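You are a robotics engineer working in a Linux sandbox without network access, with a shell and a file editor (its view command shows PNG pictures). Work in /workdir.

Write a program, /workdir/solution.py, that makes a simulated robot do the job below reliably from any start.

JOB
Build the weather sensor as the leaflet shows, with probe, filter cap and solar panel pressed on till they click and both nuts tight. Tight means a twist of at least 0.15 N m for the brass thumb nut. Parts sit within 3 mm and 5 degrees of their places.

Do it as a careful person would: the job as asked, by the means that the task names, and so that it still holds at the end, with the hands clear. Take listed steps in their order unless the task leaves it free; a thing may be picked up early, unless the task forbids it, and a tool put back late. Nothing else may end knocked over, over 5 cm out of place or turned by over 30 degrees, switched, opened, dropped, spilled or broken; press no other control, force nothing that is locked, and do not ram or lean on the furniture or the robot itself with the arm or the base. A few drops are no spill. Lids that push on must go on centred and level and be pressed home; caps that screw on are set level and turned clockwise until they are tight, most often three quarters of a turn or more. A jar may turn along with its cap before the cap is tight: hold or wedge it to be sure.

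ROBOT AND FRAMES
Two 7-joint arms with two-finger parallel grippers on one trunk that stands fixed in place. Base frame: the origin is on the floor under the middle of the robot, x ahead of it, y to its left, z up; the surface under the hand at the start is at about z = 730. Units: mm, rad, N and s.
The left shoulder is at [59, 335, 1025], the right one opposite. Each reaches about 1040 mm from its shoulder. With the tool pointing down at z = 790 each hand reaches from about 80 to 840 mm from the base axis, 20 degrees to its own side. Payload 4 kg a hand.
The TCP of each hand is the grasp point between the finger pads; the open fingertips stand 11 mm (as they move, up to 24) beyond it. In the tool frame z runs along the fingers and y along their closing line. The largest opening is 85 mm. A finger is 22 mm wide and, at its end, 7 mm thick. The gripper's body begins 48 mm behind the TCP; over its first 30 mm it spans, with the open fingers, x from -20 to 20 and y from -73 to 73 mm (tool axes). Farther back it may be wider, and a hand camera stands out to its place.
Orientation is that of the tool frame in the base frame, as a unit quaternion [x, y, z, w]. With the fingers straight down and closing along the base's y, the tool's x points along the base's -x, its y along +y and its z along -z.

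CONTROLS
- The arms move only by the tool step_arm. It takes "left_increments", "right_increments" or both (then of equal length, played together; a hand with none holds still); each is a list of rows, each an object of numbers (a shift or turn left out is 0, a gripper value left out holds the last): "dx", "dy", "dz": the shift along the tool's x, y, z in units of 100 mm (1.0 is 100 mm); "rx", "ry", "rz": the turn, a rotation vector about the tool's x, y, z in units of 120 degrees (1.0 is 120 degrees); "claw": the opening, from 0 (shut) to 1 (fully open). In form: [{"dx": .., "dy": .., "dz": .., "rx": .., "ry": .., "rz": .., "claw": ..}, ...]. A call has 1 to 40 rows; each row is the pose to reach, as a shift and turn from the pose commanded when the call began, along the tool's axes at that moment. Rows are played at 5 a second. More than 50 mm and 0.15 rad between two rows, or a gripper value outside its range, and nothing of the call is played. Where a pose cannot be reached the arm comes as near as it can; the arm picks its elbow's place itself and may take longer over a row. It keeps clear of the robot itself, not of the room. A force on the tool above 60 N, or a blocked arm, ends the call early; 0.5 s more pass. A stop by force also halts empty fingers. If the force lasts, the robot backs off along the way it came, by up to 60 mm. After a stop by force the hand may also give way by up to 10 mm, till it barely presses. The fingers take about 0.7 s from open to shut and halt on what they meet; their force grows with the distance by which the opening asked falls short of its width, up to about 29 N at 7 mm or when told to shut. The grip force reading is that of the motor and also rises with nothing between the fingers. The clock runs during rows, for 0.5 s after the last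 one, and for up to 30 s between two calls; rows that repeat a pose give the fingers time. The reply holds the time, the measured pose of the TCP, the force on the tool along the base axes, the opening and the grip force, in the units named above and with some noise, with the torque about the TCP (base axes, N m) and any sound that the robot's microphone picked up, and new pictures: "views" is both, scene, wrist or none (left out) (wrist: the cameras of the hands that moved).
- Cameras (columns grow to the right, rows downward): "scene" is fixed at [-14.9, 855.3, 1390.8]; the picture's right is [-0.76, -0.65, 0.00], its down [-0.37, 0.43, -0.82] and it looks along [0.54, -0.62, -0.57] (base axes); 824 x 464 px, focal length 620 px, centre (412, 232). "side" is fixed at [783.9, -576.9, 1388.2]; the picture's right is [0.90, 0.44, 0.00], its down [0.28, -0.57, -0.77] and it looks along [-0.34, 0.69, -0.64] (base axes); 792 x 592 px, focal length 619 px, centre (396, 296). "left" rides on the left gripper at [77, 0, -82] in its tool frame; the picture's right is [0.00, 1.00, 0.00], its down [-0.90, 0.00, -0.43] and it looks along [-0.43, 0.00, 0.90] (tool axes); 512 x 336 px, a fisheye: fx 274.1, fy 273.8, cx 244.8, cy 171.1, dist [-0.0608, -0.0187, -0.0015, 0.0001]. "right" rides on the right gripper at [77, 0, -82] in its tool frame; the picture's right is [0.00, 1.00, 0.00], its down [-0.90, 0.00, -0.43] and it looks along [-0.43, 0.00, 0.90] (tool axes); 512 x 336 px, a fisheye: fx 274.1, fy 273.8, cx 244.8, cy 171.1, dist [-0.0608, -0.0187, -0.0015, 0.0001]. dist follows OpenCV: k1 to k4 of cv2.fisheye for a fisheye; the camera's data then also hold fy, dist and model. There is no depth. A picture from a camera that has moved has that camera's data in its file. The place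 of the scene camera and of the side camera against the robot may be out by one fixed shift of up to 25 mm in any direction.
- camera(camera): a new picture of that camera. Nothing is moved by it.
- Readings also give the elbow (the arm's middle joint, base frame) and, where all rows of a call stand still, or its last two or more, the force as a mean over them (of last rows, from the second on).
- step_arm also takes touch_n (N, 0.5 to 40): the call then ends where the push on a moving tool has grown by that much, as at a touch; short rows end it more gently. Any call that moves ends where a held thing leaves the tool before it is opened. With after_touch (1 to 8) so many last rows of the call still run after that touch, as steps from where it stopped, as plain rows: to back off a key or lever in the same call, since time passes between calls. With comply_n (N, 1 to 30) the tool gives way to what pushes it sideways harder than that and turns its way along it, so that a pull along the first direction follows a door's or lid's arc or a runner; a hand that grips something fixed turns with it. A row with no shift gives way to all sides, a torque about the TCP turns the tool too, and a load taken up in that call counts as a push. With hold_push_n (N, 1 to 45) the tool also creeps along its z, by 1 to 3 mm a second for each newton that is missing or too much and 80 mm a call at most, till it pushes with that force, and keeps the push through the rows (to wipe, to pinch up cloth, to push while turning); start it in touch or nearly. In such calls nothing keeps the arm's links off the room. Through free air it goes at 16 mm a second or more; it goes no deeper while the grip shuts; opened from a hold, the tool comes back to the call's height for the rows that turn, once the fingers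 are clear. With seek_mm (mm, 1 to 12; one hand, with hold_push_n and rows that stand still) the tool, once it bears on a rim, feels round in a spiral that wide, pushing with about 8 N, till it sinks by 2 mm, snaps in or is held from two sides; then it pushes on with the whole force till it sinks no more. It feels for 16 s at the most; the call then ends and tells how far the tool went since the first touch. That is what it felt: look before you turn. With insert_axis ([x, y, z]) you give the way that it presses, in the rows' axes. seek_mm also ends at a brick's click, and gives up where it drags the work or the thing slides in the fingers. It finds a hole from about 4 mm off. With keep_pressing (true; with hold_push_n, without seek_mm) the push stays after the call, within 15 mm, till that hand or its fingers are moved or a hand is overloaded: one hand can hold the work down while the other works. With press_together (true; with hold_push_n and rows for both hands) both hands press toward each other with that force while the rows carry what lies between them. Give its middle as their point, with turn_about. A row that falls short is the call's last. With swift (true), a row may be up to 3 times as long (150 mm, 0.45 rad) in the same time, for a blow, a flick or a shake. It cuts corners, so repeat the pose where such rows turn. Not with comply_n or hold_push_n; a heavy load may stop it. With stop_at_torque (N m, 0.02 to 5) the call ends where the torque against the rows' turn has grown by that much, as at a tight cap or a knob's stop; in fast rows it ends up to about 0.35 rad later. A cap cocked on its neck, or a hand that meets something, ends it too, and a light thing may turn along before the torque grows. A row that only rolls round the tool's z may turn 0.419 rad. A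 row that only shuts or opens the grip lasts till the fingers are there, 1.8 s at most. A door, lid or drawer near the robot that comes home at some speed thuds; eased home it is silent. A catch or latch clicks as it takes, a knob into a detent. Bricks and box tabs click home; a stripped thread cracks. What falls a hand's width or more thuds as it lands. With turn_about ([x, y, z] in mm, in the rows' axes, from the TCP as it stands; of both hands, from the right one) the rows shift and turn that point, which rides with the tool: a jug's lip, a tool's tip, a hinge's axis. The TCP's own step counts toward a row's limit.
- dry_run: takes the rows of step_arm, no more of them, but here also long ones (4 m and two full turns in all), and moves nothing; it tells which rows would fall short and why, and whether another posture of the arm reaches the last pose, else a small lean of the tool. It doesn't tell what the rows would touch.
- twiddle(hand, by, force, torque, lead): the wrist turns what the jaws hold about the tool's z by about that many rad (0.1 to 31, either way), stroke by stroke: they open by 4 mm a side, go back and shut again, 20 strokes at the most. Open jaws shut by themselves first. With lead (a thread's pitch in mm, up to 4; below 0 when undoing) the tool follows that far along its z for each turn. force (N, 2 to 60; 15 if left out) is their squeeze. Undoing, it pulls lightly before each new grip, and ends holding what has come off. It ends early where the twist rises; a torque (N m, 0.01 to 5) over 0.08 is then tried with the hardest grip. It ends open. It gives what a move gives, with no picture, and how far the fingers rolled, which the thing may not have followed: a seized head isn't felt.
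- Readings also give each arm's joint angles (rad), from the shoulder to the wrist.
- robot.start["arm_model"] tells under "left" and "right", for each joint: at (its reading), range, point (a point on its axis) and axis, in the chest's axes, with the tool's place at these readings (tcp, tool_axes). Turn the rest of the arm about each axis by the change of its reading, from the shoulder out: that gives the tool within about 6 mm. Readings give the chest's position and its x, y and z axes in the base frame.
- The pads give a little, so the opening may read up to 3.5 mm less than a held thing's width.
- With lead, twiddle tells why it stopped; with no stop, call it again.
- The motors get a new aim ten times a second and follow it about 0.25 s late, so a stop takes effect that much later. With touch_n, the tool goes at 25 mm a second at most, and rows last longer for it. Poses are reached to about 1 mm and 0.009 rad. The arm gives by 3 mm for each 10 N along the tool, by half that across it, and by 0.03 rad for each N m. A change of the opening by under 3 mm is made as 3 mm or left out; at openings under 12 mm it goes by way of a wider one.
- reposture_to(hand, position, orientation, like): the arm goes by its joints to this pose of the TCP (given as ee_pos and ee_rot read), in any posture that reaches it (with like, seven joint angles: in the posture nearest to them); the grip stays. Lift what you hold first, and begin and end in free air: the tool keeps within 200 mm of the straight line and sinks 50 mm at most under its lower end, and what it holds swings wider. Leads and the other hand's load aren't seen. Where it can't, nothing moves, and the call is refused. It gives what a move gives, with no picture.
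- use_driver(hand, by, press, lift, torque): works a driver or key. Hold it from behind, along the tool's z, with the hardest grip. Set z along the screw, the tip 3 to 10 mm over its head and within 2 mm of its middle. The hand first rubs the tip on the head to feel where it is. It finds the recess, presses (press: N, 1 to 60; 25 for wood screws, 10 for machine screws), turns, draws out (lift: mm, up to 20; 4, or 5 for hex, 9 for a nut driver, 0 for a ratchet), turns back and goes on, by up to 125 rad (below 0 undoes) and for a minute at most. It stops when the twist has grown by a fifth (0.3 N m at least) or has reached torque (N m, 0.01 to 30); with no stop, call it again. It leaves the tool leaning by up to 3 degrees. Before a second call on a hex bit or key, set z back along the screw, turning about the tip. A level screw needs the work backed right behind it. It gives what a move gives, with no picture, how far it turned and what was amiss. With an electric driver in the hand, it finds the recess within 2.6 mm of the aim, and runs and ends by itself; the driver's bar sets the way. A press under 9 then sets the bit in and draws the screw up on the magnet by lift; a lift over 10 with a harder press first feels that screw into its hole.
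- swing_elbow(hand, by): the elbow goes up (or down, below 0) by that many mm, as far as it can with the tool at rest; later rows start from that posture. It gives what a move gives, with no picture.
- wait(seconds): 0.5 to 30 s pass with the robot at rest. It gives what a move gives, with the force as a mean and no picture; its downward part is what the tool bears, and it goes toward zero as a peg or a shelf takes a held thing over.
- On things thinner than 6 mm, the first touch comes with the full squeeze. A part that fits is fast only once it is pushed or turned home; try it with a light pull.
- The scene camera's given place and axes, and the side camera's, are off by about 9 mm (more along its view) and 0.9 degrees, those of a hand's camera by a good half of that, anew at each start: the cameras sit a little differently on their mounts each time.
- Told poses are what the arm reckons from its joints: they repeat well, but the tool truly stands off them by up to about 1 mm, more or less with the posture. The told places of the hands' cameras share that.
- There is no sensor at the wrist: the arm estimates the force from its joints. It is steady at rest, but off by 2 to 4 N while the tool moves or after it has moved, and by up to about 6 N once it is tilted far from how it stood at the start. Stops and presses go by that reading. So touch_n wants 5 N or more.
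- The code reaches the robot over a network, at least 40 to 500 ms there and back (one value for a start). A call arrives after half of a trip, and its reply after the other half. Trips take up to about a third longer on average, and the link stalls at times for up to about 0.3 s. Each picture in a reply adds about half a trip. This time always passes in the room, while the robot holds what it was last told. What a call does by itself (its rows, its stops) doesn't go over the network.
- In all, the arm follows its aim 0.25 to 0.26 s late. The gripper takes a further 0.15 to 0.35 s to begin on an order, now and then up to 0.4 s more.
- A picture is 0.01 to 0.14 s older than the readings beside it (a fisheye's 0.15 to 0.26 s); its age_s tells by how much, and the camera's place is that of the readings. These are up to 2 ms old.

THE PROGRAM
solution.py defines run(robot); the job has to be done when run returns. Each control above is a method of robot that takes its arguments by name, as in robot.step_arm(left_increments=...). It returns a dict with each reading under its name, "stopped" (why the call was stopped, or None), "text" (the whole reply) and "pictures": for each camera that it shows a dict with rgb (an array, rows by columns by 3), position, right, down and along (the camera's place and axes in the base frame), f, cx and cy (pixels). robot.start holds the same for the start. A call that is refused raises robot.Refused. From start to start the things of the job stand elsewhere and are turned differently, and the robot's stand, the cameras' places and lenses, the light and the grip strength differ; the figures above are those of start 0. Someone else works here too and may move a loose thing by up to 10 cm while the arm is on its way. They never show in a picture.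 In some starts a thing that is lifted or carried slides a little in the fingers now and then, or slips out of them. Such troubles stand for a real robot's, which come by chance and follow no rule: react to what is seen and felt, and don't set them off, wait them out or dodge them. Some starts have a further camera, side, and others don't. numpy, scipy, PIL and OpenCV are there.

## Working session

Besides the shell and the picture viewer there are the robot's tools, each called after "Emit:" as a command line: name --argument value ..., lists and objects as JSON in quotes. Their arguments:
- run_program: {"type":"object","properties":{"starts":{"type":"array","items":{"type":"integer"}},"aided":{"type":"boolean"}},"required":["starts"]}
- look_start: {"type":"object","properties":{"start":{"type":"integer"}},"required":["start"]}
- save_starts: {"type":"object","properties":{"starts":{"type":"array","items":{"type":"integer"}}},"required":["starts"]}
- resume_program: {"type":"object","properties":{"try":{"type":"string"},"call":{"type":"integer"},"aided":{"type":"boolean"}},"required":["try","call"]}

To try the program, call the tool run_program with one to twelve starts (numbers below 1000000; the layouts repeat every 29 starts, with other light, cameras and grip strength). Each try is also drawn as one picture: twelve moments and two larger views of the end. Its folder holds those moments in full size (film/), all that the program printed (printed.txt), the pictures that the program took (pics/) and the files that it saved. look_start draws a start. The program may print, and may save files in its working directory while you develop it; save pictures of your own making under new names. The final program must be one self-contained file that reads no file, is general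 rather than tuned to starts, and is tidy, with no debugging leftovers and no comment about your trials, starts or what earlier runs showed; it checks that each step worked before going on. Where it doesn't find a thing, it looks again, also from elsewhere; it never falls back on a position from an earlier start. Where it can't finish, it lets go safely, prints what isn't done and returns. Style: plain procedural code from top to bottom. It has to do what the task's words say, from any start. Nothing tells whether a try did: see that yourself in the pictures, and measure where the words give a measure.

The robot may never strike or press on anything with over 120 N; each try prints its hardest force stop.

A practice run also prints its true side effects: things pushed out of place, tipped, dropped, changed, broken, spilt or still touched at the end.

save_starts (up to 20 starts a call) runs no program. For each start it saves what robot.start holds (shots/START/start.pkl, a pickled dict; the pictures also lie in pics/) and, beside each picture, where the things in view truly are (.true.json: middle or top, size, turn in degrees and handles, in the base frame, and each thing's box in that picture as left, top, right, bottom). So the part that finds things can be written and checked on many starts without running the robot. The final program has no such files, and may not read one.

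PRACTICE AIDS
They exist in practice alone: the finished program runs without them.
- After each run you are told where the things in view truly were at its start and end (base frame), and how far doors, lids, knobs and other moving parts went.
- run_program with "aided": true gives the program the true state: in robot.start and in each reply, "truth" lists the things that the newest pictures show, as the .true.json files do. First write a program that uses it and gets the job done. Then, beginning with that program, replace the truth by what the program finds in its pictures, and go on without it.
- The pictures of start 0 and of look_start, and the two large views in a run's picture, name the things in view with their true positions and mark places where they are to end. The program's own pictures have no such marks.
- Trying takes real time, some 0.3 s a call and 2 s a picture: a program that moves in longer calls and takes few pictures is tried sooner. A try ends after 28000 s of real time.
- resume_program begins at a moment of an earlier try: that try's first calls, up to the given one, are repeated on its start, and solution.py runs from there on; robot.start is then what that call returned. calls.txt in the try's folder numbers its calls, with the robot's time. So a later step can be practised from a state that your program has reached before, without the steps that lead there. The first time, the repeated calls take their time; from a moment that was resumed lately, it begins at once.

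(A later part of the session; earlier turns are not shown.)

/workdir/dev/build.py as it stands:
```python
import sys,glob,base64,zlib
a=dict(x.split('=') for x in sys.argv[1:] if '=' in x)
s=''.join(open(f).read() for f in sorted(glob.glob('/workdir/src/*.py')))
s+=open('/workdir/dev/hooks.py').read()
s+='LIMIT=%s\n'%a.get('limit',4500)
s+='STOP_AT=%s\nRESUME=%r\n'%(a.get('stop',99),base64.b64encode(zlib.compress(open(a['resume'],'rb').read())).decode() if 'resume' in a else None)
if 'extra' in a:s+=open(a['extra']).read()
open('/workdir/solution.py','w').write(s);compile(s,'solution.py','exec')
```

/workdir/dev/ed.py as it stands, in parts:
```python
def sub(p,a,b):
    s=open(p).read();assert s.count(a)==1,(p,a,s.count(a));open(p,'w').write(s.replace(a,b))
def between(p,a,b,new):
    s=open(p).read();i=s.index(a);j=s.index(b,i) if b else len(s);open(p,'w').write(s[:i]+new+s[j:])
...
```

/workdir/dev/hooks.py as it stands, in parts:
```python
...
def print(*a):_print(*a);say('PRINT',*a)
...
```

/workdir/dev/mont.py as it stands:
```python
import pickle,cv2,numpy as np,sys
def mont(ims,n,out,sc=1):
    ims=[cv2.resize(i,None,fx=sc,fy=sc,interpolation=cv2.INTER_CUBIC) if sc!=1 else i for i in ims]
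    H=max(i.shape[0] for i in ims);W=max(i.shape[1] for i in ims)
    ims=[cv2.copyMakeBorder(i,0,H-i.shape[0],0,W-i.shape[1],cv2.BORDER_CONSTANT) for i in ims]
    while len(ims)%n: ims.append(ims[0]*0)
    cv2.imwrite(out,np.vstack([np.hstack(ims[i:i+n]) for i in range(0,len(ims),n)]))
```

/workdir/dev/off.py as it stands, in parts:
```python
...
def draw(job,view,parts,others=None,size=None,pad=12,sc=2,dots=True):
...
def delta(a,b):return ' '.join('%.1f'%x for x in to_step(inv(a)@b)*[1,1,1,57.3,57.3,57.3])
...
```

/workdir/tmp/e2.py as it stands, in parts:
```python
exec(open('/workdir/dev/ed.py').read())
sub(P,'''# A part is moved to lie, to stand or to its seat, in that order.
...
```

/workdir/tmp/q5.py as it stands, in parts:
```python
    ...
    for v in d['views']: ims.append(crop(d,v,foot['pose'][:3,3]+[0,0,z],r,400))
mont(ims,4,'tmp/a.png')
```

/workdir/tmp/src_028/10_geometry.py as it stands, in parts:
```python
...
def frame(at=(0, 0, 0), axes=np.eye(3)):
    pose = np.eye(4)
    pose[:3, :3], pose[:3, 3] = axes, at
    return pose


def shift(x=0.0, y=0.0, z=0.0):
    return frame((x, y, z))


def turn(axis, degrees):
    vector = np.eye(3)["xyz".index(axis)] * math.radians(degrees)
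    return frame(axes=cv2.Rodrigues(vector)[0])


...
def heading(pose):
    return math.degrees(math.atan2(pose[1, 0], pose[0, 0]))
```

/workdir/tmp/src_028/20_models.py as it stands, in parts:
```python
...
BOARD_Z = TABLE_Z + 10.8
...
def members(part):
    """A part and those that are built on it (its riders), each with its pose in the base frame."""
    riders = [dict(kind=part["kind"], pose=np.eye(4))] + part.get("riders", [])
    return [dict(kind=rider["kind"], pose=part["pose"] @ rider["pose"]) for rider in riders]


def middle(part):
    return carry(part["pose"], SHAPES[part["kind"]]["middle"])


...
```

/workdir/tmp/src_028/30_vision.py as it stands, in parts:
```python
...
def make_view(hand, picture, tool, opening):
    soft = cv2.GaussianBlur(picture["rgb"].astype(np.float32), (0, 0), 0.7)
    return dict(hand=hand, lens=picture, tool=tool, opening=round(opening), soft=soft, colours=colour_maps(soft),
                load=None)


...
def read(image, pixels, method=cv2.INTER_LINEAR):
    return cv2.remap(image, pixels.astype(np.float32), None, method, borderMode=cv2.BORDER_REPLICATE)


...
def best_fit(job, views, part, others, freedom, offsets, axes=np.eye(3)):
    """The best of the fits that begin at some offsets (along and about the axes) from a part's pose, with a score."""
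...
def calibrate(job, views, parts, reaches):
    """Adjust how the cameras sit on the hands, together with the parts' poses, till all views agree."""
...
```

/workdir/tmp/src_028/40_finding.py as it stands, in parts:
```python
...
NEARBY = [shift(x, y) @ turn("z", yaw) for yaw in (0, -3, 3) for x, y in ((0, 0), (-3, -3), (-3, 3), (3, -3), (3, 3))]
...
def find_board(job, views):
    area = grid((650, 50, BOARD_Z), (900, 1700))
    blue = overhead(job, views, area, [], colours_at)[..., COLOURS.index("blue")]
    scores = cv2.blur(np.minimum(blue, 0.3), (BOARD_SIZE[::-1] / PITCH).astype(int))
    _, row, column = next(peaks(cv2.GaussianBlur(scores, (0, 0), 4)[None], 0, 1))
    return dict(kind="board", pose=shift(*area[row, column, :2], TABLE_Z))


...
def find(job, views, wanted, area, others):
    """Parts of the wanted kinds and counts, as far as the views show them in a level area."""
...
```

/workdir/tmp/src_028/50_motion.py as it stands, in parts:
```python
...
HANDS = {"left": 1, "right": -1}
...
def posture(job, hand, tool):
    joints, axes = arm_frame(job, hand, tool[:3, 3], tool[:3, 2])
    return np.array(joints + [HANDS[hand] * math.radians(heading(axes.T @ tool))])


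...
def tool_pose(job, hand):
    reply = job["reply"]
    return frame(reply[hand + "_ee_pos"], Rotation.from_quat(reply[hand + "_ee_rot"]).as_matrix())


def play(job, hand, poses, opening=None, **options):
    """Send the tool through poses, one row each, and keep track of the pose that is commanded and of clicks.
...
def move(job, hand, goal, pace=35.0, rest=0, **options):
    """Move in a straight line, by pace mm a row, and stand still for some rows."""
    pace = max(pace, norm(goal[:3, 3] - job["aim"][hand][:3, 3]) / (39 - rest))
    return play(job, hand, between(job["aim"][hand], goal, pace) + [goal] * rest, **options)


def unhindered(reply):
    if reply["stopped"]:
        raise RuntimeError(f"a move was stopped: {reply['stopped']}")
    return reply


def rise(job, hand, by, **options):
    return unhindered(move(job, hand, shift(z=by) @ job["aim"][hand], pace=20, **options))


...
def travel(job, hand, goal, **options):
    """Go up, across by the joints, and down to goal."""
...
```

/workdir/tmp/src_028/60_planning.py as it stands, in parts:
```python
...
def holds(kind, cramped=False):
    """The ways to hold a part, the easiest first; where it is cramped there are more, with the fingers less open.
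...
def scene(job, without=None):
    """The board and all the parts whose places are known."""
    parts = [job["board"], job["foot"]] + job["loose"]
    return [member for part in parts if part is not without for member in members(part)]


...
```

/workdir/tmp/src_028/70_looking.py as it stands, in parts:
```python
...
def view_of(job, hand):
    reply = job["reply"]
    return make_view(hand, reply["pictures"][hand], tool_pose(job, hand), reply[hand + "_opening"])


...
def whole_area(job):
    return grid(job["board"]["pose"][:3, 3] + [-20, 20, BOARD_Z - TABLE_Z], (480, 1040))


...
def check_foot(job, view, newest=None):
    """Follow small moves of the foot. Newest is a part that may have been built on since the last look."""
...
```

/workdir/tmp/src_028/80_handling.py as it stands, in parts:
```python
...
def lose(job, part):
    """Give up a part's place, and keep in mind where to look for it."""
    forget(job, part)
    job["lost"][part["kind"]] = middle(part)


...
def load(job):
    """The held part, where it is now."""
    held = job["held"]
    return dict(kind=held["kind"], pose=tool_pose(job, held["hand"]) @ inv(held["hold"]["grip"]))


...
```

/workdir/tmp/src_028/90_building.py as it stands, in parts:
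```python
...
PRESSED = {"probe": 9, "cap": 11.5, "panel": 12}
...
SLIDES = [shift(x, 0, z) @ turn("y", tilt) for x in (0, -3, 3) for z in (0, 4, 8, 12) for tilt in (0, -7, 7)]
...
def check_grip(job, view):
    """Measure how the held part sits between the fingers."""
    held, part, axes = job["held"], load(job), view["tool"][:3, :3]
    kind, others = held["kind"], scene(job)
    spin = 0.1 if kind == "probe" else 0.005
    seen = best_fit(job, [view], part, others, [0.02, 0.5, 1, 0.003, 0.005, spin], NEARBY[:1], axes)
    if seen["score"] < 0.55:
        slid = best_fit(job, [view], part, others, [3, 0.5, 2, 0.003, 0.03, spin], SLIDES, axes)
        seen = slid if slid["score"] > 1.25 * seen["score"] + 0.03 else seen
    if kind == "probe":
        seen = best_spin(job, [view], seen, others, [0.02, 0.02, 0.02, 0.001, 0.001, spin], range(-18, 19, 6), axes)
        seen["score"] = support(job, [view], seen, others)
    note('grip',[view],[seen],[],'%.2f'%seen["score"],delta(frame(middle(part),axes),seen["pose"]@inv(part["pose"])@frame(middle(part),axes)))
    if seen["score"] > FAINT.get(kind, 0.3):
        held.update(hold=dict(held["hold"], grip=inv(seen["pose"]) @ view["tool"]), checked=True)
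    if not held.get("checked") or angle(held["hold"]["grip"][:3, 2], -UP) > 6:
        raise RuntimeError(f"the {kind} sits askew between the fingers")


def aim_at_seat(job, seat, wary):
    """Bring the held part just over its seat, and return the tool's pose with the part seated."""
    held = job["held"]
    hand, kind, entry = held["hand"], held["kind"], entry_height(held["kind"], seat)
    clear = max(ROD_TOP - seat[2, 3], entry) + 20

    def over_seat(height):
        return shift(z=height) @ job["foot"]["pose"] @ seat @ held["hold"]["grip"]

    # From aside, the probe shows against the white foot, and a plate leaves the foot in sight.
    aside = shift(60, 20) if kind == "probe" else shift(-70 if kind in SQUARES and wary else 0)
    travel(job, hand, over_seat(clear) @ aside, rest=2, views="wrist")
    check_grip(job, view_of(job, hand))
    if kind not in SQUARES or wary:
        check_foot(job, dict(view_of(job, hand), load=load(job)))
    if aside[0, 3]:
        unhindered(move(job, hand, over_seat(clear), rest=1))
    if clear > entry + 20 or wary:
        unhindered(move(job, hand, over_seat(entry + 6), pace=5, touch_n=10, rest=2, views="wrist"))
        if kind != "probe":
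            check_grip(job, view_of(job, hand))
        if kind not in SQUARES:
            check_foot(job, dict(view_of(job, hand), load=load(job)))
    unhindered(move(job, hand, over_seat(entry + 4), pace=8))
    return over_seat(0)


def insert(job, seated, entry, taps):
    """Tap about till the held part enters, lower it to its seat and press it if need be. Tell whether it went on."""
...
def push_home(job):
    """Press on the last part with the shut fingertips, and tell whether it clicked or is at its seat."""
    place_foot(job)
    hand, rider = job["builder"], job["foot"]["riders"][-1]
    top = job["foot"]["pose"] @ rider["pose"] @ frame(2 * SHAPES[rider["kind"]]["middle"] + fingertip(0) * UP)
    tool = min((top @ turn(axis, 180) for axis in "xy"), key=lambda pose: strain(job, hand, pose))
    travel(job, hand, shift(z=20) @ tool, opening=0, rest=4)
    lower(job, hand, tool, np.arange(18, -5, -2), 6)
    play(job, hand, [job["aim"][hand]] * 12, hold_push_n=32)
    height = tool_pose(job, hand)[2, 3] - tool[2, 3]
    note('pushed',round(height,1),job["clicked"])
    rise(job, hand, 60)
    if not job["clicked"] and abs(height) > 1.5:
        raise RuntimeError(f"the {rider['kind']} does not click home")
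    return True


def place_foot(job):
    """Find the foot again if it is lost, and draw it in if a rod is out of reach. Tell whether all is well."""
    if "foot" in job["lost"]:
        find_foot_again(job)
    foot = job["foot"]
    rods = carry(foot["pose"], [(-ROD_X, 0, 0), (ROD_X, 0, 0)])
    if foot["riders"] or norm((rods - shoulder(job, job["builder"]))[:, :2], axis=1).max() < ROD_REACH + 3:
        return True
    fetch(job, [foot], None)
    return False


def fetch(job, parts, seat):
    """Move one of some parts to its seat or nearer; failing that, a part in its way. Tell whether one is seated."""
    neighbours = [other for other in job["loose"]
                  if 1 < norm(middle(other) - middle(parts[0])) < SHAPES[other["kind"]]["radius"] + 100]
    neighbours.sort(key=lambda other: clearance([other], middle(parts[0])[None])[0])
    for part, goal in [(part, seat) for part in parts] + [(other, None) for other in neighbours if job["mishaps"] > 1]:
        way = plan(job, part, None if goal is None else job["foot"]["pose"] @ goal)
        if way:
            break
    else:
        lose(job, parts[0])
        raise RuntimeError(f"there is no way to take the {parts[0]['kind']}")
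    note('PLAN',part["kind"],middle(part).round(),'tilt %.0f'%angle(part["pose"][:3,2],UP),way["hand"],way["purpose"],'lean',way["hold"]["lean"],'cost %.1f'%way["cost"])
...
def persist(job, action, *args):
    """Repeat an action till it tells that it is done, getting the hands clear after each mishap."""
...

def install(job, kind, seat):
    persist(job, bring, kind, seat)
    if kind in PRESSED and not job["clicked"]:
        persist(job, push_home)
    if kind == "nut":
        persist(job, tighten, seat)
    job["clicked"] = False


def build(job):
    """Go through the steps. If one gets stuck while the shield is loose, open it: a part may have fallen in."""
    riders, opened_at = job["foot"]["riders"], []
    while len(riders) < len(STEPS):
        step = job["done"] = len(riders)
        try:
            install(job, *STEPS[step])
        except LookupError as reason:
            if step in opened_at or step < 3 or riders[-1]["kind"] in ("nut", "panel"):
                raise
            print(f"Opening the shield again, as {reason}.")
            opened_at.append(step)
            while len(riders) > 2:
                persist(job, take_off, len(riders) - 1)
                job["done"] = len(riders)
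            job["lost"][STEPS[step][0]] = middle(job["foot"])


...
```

View /workdir/runs/029_start232/film.png

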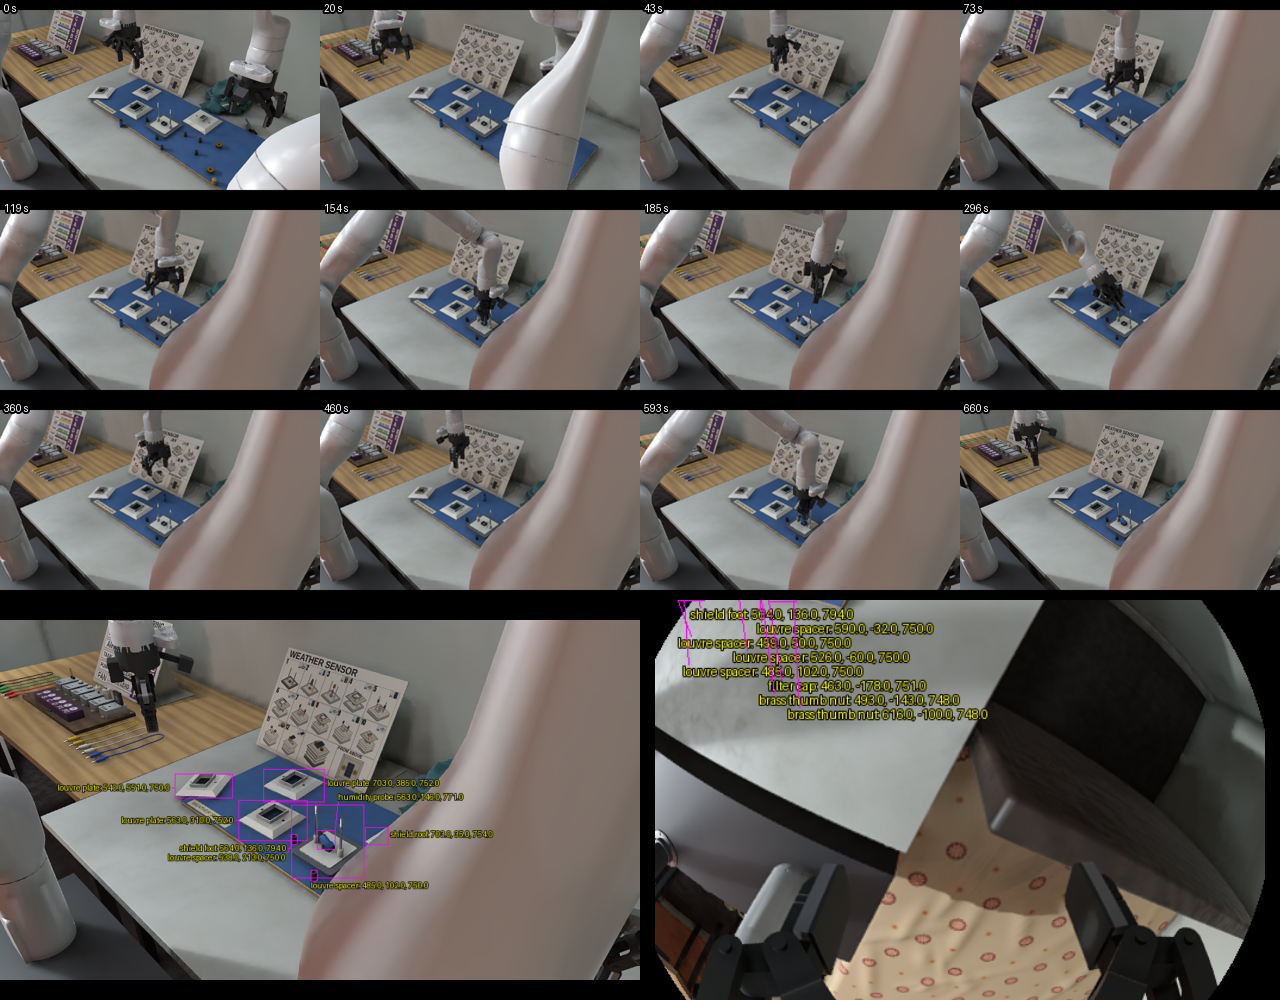

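```bash
cd /workdir && cat > dev/t74.py <<'E'
import sys;sys.path.insert(0,'dev')
from mont import *
ims=[]
for n in (48,52,56,59,67,70,81,85,87,101,103,118,120,123,131,134,136,150,152,159,161,169):
    im=cv2.imread('runs/029_start232/pics/%03d_left.png'%n)[90:300,140:350]
    im=cv2.resize(im,None,fx=1.45,fy=1.45,interpolation=cv2.INTER_CUBIC);cv2.putText(im,str(n),(4,18),0,0.6,(0,255,255),2);ims.append(im)
mont(ims,6,'tmp/a.png')
E
python dev/t74.py; for n in 056 059 067 070 081 152 159 161 169; do cut -c1-150 runs/029_start232/pics/${n}_left.json; echo; done
```

```text
{"position": [513.8, 241.4, 1012.2], "right": [-0.4505, -0.8928, 0.0011], "down": [-0.8075, 0.4079, 0.4261], "along": [-0.3808, 0.1911, -0.9046], "f":

{"position": [415.7, 205.5, 905.8], "right": [-0.9222, 0.3865, -0.0035], "down": [0.3482, 0.8345, 0.427], "along": [0.1679, 0.3927, -0.9042], "f": 274

{"position": [541.9, -2.9, 987.4], "right": [-1.0, 0.0005, -0.0038], "down": [-0.0012, 0.903, 0.4297], "along": [0.0036, 0.4297, -0.903], "f": 274.1, 

{"position": [561.7, 49.6, 890.0], "right": [-0.9999, 0.0153, -0.0008], "down": [0.0133, 0.887, 0.4616], "along": [0.0078, 0.4616, -0.8871], "f": 274.

{"position": [562.5, 50.0, 966.9], "right": [-1.0, 0.0053, -0.004], "down": [0.0029, 0.8875, 0.4609], "along": [0.006, 0.4609, -0.8874], "f": 274.1, "

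{"position": [782.4, 259.7, 916.5], "right": [-0.0645, -0.9979, 0.0018], "down": [-0.9006, 0.059, 0.4306], "along": [-0.4298, 0.0261, -0.9026], "f": 2

{"position": [542.9, -3.1, 986.8], "right": [-1.0, -0.0033, 0.0006], "down": [-0.0027, 0.9026, 0.4304], "along": [-0.0019, 0.4304, -0.9026], "f": 274.

{"position": [563.8, 49.7, 889.4], "right": [-0.9999, -0.0105, 0.0039], "down": [-0.0075, 0.8857, 0.4641], "along": [-0.0083, 0.4641, -0.8857], "f": 2

{"position": [564.1, 51.0, 968.3], "right": [-0.9998, -0.0195, -0.002], "down": [-0.0182, 0.8881, 0.4593], "along": [-0.0072, 0.4593, -0.8883], "f": 2
```

View /workdir/tmp/a.png

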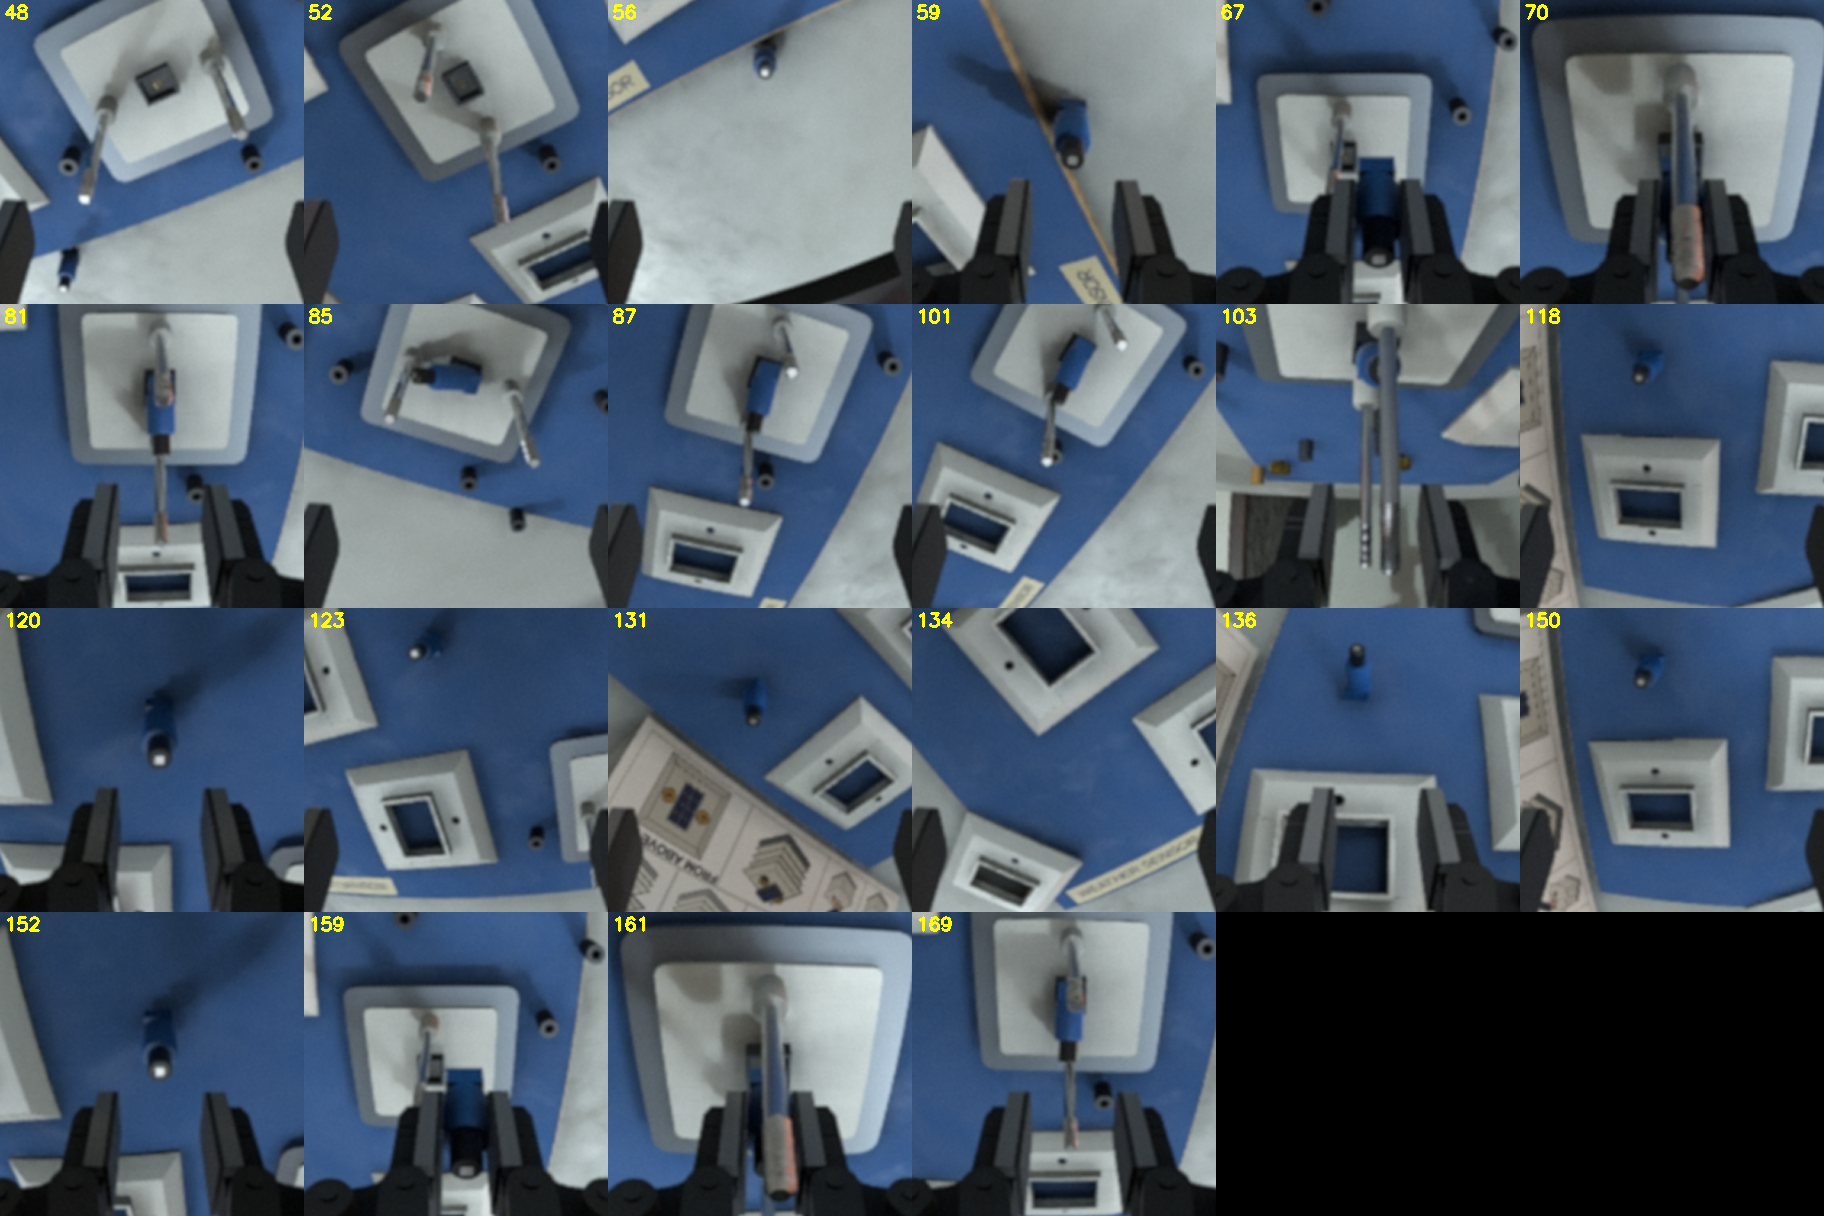

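```bash
cd /workdir && cat > dev/t75.py <<'E'
exec(open('/workdir/dev/off.py').read())
import json
st=pickle.load(open('shots/0/start.pkl','rb'))
def mounts():
    m={}
    for h in HANDS:
        c=st['pictures'][h];U,_,V=np.linalg.svd(np.c_[c['right'],c['down'],c['along']])
        m[h]=inv(tool_pose(dict(reply=st),h))@frame(c['position'],U@V)
    return m
M0=mounts()
def pv(f,opening=85):
    c=json.load(open(f[:-3]+'json'));c['rgb']=cv2.imread(f)[:,:,::-1].copy();h='left' if 'left' in f else 'right'
    U,_,V=np.linalg.svd(np.c_[c['right'],c['down'],c['along']])
    return make_view(h,c,frame(c['position'],U@V)@inv(M0[h]),opening)
def stocked(run):
    F=sorted(f for f in glob.glob(run+'/pics/*.png') if 'left' in f or 'right' in f)
    if os.path.exists(run+'/cal2.pkl'):return pickle.load(open(run+'/cal2.pkl','rb')),F
    job=dict(mount=mounts());views=[pv(f) for f in F[2:15]];close=[pv(f) for f in F[15:18]]
    job['board']=find_board(job,views)
    calibrate(job, views, [job["board"]], (14, 14, 10, 8, 6, 4, 3, 2))
    squares = find(job, views, dict(foot=1, roof=1, plate=3), whole_area(job), [])
    calibrate(job, views, squares, (8, 6, 6, 4, 4, 3, 3, 2, 2, 2))
    job["foot"] = dict(squares[0], riders=[])
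    calibrate(job, views + 2 * close, [job["foot"]] + squares[1:], (5, 4, 3, 3, 2, 2, 2))
    job['loose']=[];pickle.dump(job,open(run+'/cal2.pkl','wb'));return job,F
if __name__=='__main__' and len(sys.argv)==1:
  job,F=stocked('runs/029_start232');print(middle(job['foot']),heading(job['foot']['pose']));ims=[]
  for n in (67,159):
    v=pv('runs/029_start232/pics/%03d_left.png'%n,16);axes=v['tool'][:3,:3]
    for hold in [h for h in holds('probe') if h['square'] and h['yaw']==0]:
        part=dict(kind='probe',pose=v['tool']@inv(hold['grip']));o=scene(job)
        seen = best_fit(job, [v], part, o, [0.02, 0.5, 1, 0.003, 0.005, .1], NEARBY[:1], axes)
        slid = best_fit(job, [v], part, o, [3, 0.5, 2, 0.003, 0.03, .1], SLIDES, axes)
        print(n,hold['grip'][2,3],part['pose'][2,3]-BOARD_Z)
        for s in seen,slid:
            print('  %.2f'%s['score'],delta(frame(middle(part),axes),s["pose"]@inv(part["pose"])@frame(middle(part),axes)));ims.append(draw(job,v,[s],o+[s],size=400))
  mont(ims,4,'tmp/a.png')
E
python dev/t75.py; grep -h -A3 "PLAN probe.*seat" runs/02[67]*/log.txt runs/02[01]*/log.txt runs/01[789]*/log.txt 2>/dev/null | grep " grip " | cut -c1-80 | sort | head -70
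```

```text
[562.22098022 133.79788581 793.49360278] 89.89637035414054
67 39.04666666666667 125.62891990328569
  0.17 0.0 -0.2 0.4 -0.0 0.2 4.3
  0.24 1.3 -0.4 -2.3 -0.4 5.1 6.9
67 42.04666666666667 122.62893010788014
  0.16 0.0 -0.4 0.1 -0.1 -0.0 5.9
  0.24 4.7 -0.2 -1.3 -0.5 9.4 5.8
159 39.04666666666667 125.08565521280059
  0.16 0.0 -0.4 0.4 -0.0 0.2 3.4
  0.24 4.6 -0.2 2.9 -0.4 8.2 4.3
159 42.04666666666667 122.08566192478975
  0.15 -0.0 -0.2 0.1 -0.0 -0.1 2.0
  0.25 5.8 -0.2 -2.5 -0.4 8.8 4.3
  grip 0.31 0 0.5 -0.3 0 -0.1 0.4 n13
  grip 0.34 0 0.5 -0.1 0.1 0.1 3.8 n2
  grip 0.38 0 0.5 -0.1 0.1 0 -0.4 n8
  grip 0.39 0 0.4 -0.4 0.1 -0.1 5.1 n2
  grip 0.39 0 0.6 -0.2 0.1 -0.1 0.6 n5
  grip 0.40 0 0.2 -1.1 0 -0.3 1.5 n3
  grip 0.41 -0.2 0.4 0 0.1 -0.2 -5.5 n2
  grip 0.41 0 0.2 -0.3 -0.1 -0.2 3.3 n2
  grip 0.42 0 0.2 -0.5 0.1 -0.1 2.4 n21
  grip 0.42 0 0.5 0.6 0.2 -0.3 -5.7 n15
  grip 0.42 0 0.6 -0.5 0.1 0 0 n2
  grip 0.43 -0.2 0.4 0 0.1 0 -1.4 n2
  grip 0.43 0 0.3 -0.6 0 -0.1 0 n2
  grip 0.43 0 0.5 -0.2 0 -0.1 2.0 n2
  grip 0.44 0 0 1.1 -0.1 0.2 -0.5 n2
  grip 0.44 0 0.5 0.2 0.1 -0.2 -0.8 n8
  grip 0.45 0 0.2 -0.4 0.1 0 -0.2 n4
  grip 0.45 0 0.2 0.3 0 -0.3 0.4 n3
  grip 0.45 0 0.2 0.5 0.1 -0.1 -5.2 n8
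  grip 0.45 0 0.3 -0.1 0.1 -0.2 -0.5 n9
  grip 0.45 0 0.5 -0.2 0 -0.1 -0.3 n2
  grip 0.45 0 0.6 -0.1 0 -0.1 -4.0 n9
  grip 0.46 -0.2 0.2 0 0 -0.2 -1.6 n2
  grip 0.46 -0.2 0.2 0 0.1 -0.1 -0.9 n2
  grip 0.47 0 0.1 -0.3 0 -0.1 -3.6 n2
  grip 0.47 0 0.2 -0.3 0.1 -0.2 -1.8 n8
  grip 0.47 0 0.2 -0.5 0.1 -0.1 -2.9 n5
  grip 0.47 0 0.4 -0.6 0 -0.1 -1.4 n2
  grip 0.48 -0.2 0.4 0 0.1 -0.2 -0.9 n10
  grip 0.48 -0.3 0.1 0 0.1 0 3.7 n2
  grip 0.48 0 -0.2 -0.3 0 -0.1 0.8 n2
  grip 0.48 0 0.3 -0.4 0.1 -0.1 -0.2 n8
  grip 0.48 0 0.3 0.7 0 -0.1 -2.7 n22
  grip 0.48 0 0.5 -0.1 0.1 -0.6 0.4 n9
  grip 0.48 0 0.5 0 0.1 0 0 n15
  grip 0.48 0 0.5 0.1 0.2 0.1 -10.2 n27
  grip 0.49 -0.2 0.4 0 0 -0.2 -0.1 n2
  grip 0.49 -2.9 0.4 0.9 0.2 1.4 5.9 n3
  grip 0.49 0 0.1 -0.5 0 0 0.3 n2
  grip 0.49 0 0.2 0.4 0.1 -0.3 0.5 n2
  grip 0.49 0 0.3 0.1 0.2 0.1 -6.5 n8
  grip 0.49 0 0.4 -0.1 0 -0.1 2.7 n6
  grip 0.50 -0.2 0.4 0 0.1 0 0.4 n5
  grip 0.50 -0.4 0.6 0 0 0 -0.5 n2
  grip 0.50 -1.4 0.9 2.2 0.2 1.2 -0.8 n5
  grip 0.50 0 0 -0.2 0 -0.1 0.8 n3
  grip 0.50 0 0.1 0 0.1 -0.1 -0.1 n2
  grip 0.50 0 0.4 -0.4 0.1 -0.1 -2.6 n2
  grip 0.51 0 0.2 -0.5 0.2 -0.1 -4.9 n2
  grip 0.51 0 0.3 -0.4 0.1 -0.1 -3.1 n2
  grip 0.52 -0.3 0.3 0 0 0 4.3 n2
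  grip 0.52 0 0.1 -0.2 0 -0.2 -1.6 n2
  grip 0.52 0 0.1 -0.5 0.1 -0.2 -0.8 n2
  grip 0.52 0 0.3 0.4 0 0 -0.8 n2
  grip 0.52 0 0.4 -0.2 0.2 -0.1 -2.4 n10
  grip 0.52 0 0.4 -0.2 0.3 -0.1 -1.3 n3
  grip 0.53 0 0.1 -0.6 0.1 -0.1 -0.1 n12
  grip 0.53 0 0.4 0.4 0 0 -0.9 n5
  grip 0.57 0 0.1 -0.4 0.1 0 -1.7 n2
```

View /workdir/tmp/a.png

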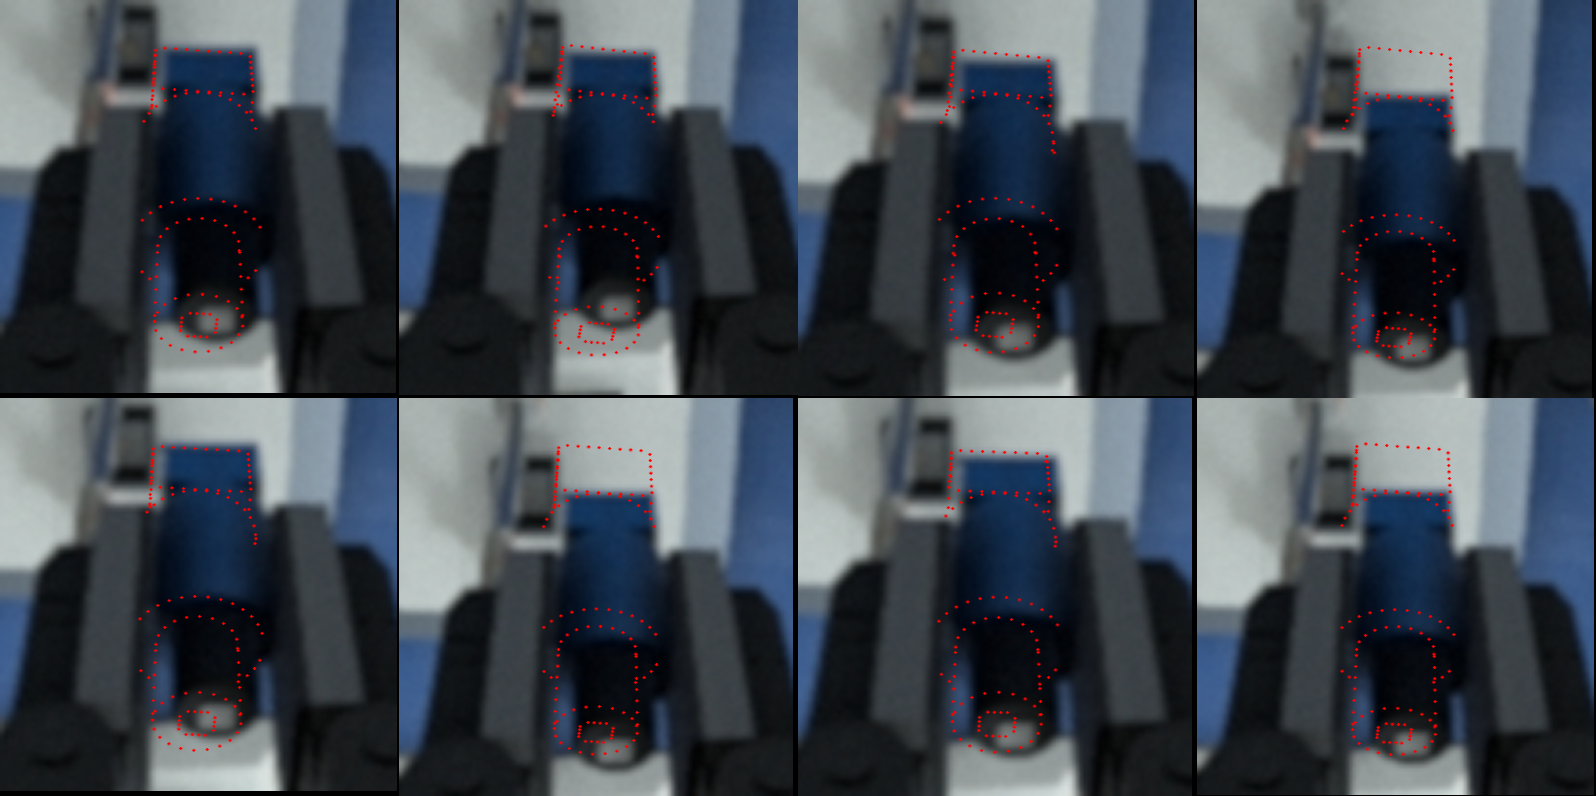

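```bash
cd /workdir && cat > tmp/e3.py <<'E'
exec(open('/workdir/dev/ed.py').read())
sub(B,'''    seen = best_fit(job, [view], part, others, [0.02, 0.5, 1, 0.003, 0.005, spin], NEARBY[:1], axes)
    if seen["score"] < 0.55:
        slid = best_fit(job, [view], part, others,''','''    firm = [0.02, 0.5, 1, 0.003, 0.005, spin]
    seen = best_fit(job, [view], part, others, firm, NEARBY[:1], axes)
    if seen["score"] < 0.55:
        seen = best_fit(job, [view], part, others, firm, [shift(y=y) for y in (0, -1, 1)], axes)
        slid = best_fit(job, [view], part, others,''')
sub(B,'shift(60, 20) if','shift(60, 26) if')
sub(B,'''    """Press on the last part with the shut fingertips, and tell whether it clicked or is at its seat."""
''','''    """Press on the last part with the shut fingertips. If it neither clicks nor is at its seat, it counts as lost."""
''')
sub(B,'''    if not job["clicked"] and abs(height) > 1.5:
        raise RuntimeError(f"the {rider['kind']} does not click home")
    return True
''','''    if not job["clicked"] and abs(height) > 1.5:
        if job["mishaps"] < 2:
            raise RuntimeError(f"the {rider['kind']} does not click home")
        lose(job, members(job["foot"])[-1])
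        job["foot"]["riders"].pop()
    return True


def turn_back(job, before):
    """If the sensor has turned along with a nut, turn it back by the roof's socket. Tell whether it stands straight."""
    place_foot(job)
    hand, foot = job["builder"], job["foot"]
    turned = heading(inv(foot["pose"]) @ before)
    if not 15 < turned < 50 or job["mishaps"] > 2:
        return True
    roof = next(part for part in members(foot) if part["kind"] == "roof")
    hold = holds("roof")[0]
    grips = [roof["pose"] @ shift(z=2) @ turn("z", yaw) @ hold["grip"] for yaw in (0, 180)]
    tool = min(grips, key=lambda pose: abs(posture(job, hand, pose)[6]))
    travel(job, hand, shift(z=30) @ tool, opening=hold["spread"], rest=2)
    unhindered(move(job, hand, tool, pace=5, touch_n=9))
    play(job, hand, [tool] * 2, opening=0)
    unhindered(play(job, hand, between(tool, tool @ turn("z", -turned), 10, 0.03)))
    play(job, hand, [job["aim"][hand]] * 2, opening=hold["spread"])
    rise(job, hand, 50, rest=2, views="wrist")
    foot["pose"] = foot["pose"] @ turn("z", turned)
    check_foot(job, view_of(job, hand))
    return False
''')
between(B,'def install(job, kind, seat):','def build(job):','''def install(job, kind, seat):
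    """Put a part on its seat, and press it home or tighten it if it is of such a kind."""
    riders = job["foot"]["riders"]
    count = len(riders)
    for _ in range(4):
        persist(job, bring, kind, seat)
        if kind in PRESSED and not job["clicked"]:
            persist(job, push_home)
        if len(riders) > count:
            break
    else:
        raise LookupError(f"the {kind} does not click home")
    if kind == "nut":
        before = job.setdefault("untightened", job["foot"]["pose"])
        persist(job, tighten, seat)
        persist(job, turn_back, before)
    job["clicked"] = False


''')
E
cat dev/ed.py; python tmp/e3.py; sed -n '/^def install/,/^def run/p' src/90_building.py; grep -n "def heading" -A4 src/10_geometry.py
cat > dev/t76.py <<'E'
import sys;sys.argv.append('x')
exec(open('/workdir/dev/t75.py').read())
print({k:v for k,v in holds('roof')[0].items()})
job,F=stocked('runs/029_start232');ims=[]
def note(*a):print(a[4:]);ims.append(draw(job,a[1][0],a[2],scene(job)+a[2],size=400))
for n in (67,159):
    v=pv('runs/029_start232/pics/%03d_left.png'%n,16)
    job['reply']={'left_ee_pos':v['tool'][:3,3],'left_ee_rot':Rotation.from_matrix(v['tool'][:3,:3]).as_quat()}
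    job['held']=dict(kind='probe',hand='left',hold=holds('probe')[0]);check_grip(job,v)
mont(ims,2,'tmp/a.png')
E
python dev/t76.py
```

```text
def sub(p,a,b):
    s=open(p).read();assert s.count(a)==1,(p,a,s.count(a));open(p,'w').write(s.replace(a,b))
def between(p,a,b,new):
    s=open(p).read();i=s.index(a);j=s.index(b,i) if b else len(s);open(p,'w').write(s[:i]+new+s[j:])
import glob
G,M,V,F,MO,P,L,H,B=[(glob.glob('/workdir/src/%d0_*'%i) or [None])[0] for i in range(1,10)]
def install(job, kind, seat):
    """Put a part on its seat, and press it home or tighten it if it is of such a kind."""
    riders = job["foot"]["riders"]
    count = len(riders)
    for _ in range(4):
        persist(job, bring, kind, seat)
        if kind in PRESSED and not job["clicked"]:
            persist(job, push_home)
        if len(riders) > count:
            break
    else:
        raise LookupError(f"the {kind} does not click home")
    if kind == "nut":
        before = job.setdefault("untightened", job["foot"]["pose"])
        persist(job, tighten, seat)
        persist(job, turn_back, before)
    job["clicked"] = False


def build(job):
    """Go through the steps. If one gets stuck while the shield is loose, open it: a part may have fallen in."""
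    riders, opened_at = job["foot"]["riders"], []
    while len(riders) < len(STEPS):
        step = job["done"] = len(riders)
        try:
            install(job, *STEPS[step])
        except LookupError as reason:
            if step in opened_at or step < 3 or riders[-1]["kind"] in ("nut", "panel"):
                raise
            print(f"Opening the shield again, as {reason}.")
            opened_at.append(step)
            while len(riders) > 2:
                persist(job, take_off, len(riders) - 1)
                job["done"] = len(riders)
            job["lost"][STEPS[step][0]] = middle(job["foot"])


def run(robot):
55:def heading(pose):
56-    return math.degrees(math.atan2(pose[1, 0], pose[0, 0]))
57-
58-
{'grip': array([[-1.        ,  0.        ,  0.        , -0.        ],
       [ 0.        ,  1.        ,  0.        ,  0.        ],
       [-0.        ,  0.        , -1.        , 37.76733333],
       [ 0.        ,  0.        ,  0.        ,  1.        ]]), 'width': 34.7, 'yaw': 0, 'lean': 0, 'cost': 0.0, 'square': True, 'spread': 49}
('0.30', '0.0 1.6 0.6 0.1 0.3 -2.6')
('0.30', '-0.0 1.6 0.4 0.0 0.2 -1.4')
```

View /workdir/tmp/a.png

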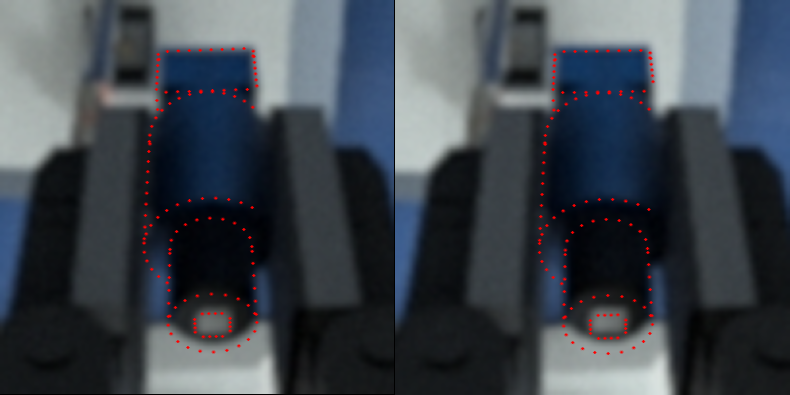

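```bash
cd /workdir && python dev/build.py limit=1500 && sed -i 's/if not 15 < turned < 50/if not 4 < turned < 50/' solution.py && grep -n "< turned <" solution.py; grep -c DROP solution.py
```

```text
1678:    if not 4 < turned < 50 or job["mishaps"] > 2:
0
```

Emit:
run_program --starts '[232,228]' --aided true

```text
start 232: the program ran to its end; ended at 761 s after 292 calls; force stops 0; side effects: none; picture: runs/030_start232/film.png
truly, at the start (base frame, mm): shield foot middle [563.0, 135.0, 794.0], turned -90.0 degrees; louvre plate middle [563.0, 310.0, 752.0], turned -87.0 degrees; louvre spacer middle [538.0, 213.0, 750.0], turned -7.0 degrees; louvre spacer middle [590.0, -32.0, 750.0], turned -105.0 degrees; louvre plate middle [540.0, 551.0, 750.0], turned 122.0 degrees; louvre spacer middle [459.0, 50.0, 750.0], turned -67.0 degrees; louvre spacer middle [577.0, 31.0, 750.0], turned 77.0 degrees; louvre plate middle [703.0, 385.0, 752.0], turned -85.0 degrees; louvre spacer middle [526.0, -60.0, 750.0], turned -141.0 degrees; louvre spacer middle [485.0, 102.0, 750.0], turned 155.0 degrees; shield roof middle [703.0, 35.0, 754.0], turned -93.0 degrees; humidity probe middle [446.0, 277.0, 752.0], turned 63.0 degrees; filter cap middle [463.0, -178.0, 751.0], turned -101.0 degrees; brass thumb nut middle [493.0, -143.0, 748.0], turned 175.0 degrees; brass thumb nut middle [616.0, -100.0, 748.0], turned -96.0 degrees; solar panel middle [805.0, -133.0, 744.0], turned -40.0 degrees
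truly, at the end (base frame, mm): shield foot middle [566.0, 133.0, 794.0], turned -89.0 degrees; louvre plate middle [567.0, 133.0, 771.0], turned -89.0 degrees; louvre spacer middle [567.0, 99.0, 782.0], turned -8.0 degrees; louvre spacer middle [567.0, 99.0, 823.0], turned -108.0 degrees; louvre plate middle [566.0, 132.0, 812.0], turned 92.0 degrees; louvre spacer middle [565.0, 167.0, 803.0], turned -65.0 degrees; louvre spacer middle [567.0, 98.0, 803.0], turned 81.0 degrees; louvre plate middle [567.0, 132.0, 792.0], turned -89.0 degrees; louvre spacer middle [565.0, 167.0, 823.0], turned -138.0 degrees; louvre spacer middle [565.0, 166.0, 782.0], turned 112.0 degrees; shield roof middle [566.0, 133.0, 834.0], turned -89.0 degrees; humidity probe middle [566.0, 133.0, 774.0], turned 92.0 degrees; filter cap middle [566.0, 133.0, 795.0], turned -106.0 degrees; brass thumb nut middle [493.0, -143.0, 748.0], turned 175.0 degrees; brass thumb nut middle [567.0, 99.0, 842.0], turned 45.0 degrees; solar panel middle [805.0, -133.0, 744.0], turned -40.0 degrees
END riders 13 t 757.0 real 1505

start 228: the program ran to its end; ended at 874 s after 312 calls; force stops 0; side effects: weather roof is still touched; weather nut1 is still touched; picture: runs/030_start228/film.png
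truly, at the start (base frame, mm): shield foot middle [563.0, 185.0, 794.0], turned -90.0 degrees; louvre plate middle [563.0, 360.0, 752.0], turned -87.0 degrees; louvre spacer middle [475.0, 238.0, 750.0], turned 172.0 degrees; louvre spacer middle [702.0, 172.0, 750.0], turned -162.0 degrees; louvre plate middle [457.0, 551.0, 750.0], turned -60.0 degrees; louvre spacer middle [467.0, -128.0, 750.0], turned 108.0 degrees; louvre spacer middle [651.0, -13.0, 750.0], turned -93.0 degrees; louvre plate middle [697.0, 530.0, 752.0], turned 168.0 degrees; louvre spacer middle [422.0, 185.0, 739.0], turned 105.0 degrees; louvre spacer middle [433.0, 124.0, 739.0], turned -106.0 degrees; shield roof middle [703.0, 85.0, 754.0], turned -93.0 degrees; humidity probe middle [420.0, 314.0, 738.0], turned -93.0 degrees; filter cap middle [416.0, 64.0, 740.0], turned 143.0 degrees; brass thumb nut middle [509.0, -145.0, 748.0], turned -124.0 degrees; brass thumb nut middle [483.0, -71.0, 748.0], turned 33.0 degrees; solar panel middle [597.0, -168.0, 752.0], turned -115.0 degrees
truly, at the end (base frame, mm): shield foot middle [564.0, 184.0, 794.0], turned -91.0 degrees; louvre plate middle [565.0, 183.0, 771.0], turned -90.0 degrees; louvre spacer middle [564.0, 149.0, 782.0], turned 170.0 degrees; louvre spacer middle [565.0, 217.0, 782.0], turned -162.0 degrees; louvre plate middle [565.0, 184.0, 812.0], turned -91.0 degrees; louvre spacer middle [564.0, 218.0, 823.0], turned 104.0 degrees; louvre spacer middle [564.0, 150.0, 823.0], turned -95.0 degrees; louvre plate middle [565.0, 183.0, 792.0], turned 90.0 degrees; louvre spacer middle [564.0, 149.0, 803.0], turned 103.0 degrees; louvre spacer middle [565.0, 217.0, 803.0], turned -106.0 degrees; shield roof middle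 [565.0, 184.0, 834.0], turned -91.0 degrees; humidity probe middle [564.0, 184.0, 774.0], turned -92.0 degrees; filter cap middle [564.0, 184.0, 795.0], turned 143.0 degrees; brass thumb nut middle [509.0, -145.0, 748.0], turned -124.0 degrees; brass thumb nut middle [564.0, 150.0, 841.0], turned -127.0 degrees; solar panel middle [597.0, -168.0, 752.0], turned -115.0 degrees
END riders 13 t 869.0 real 1503
```

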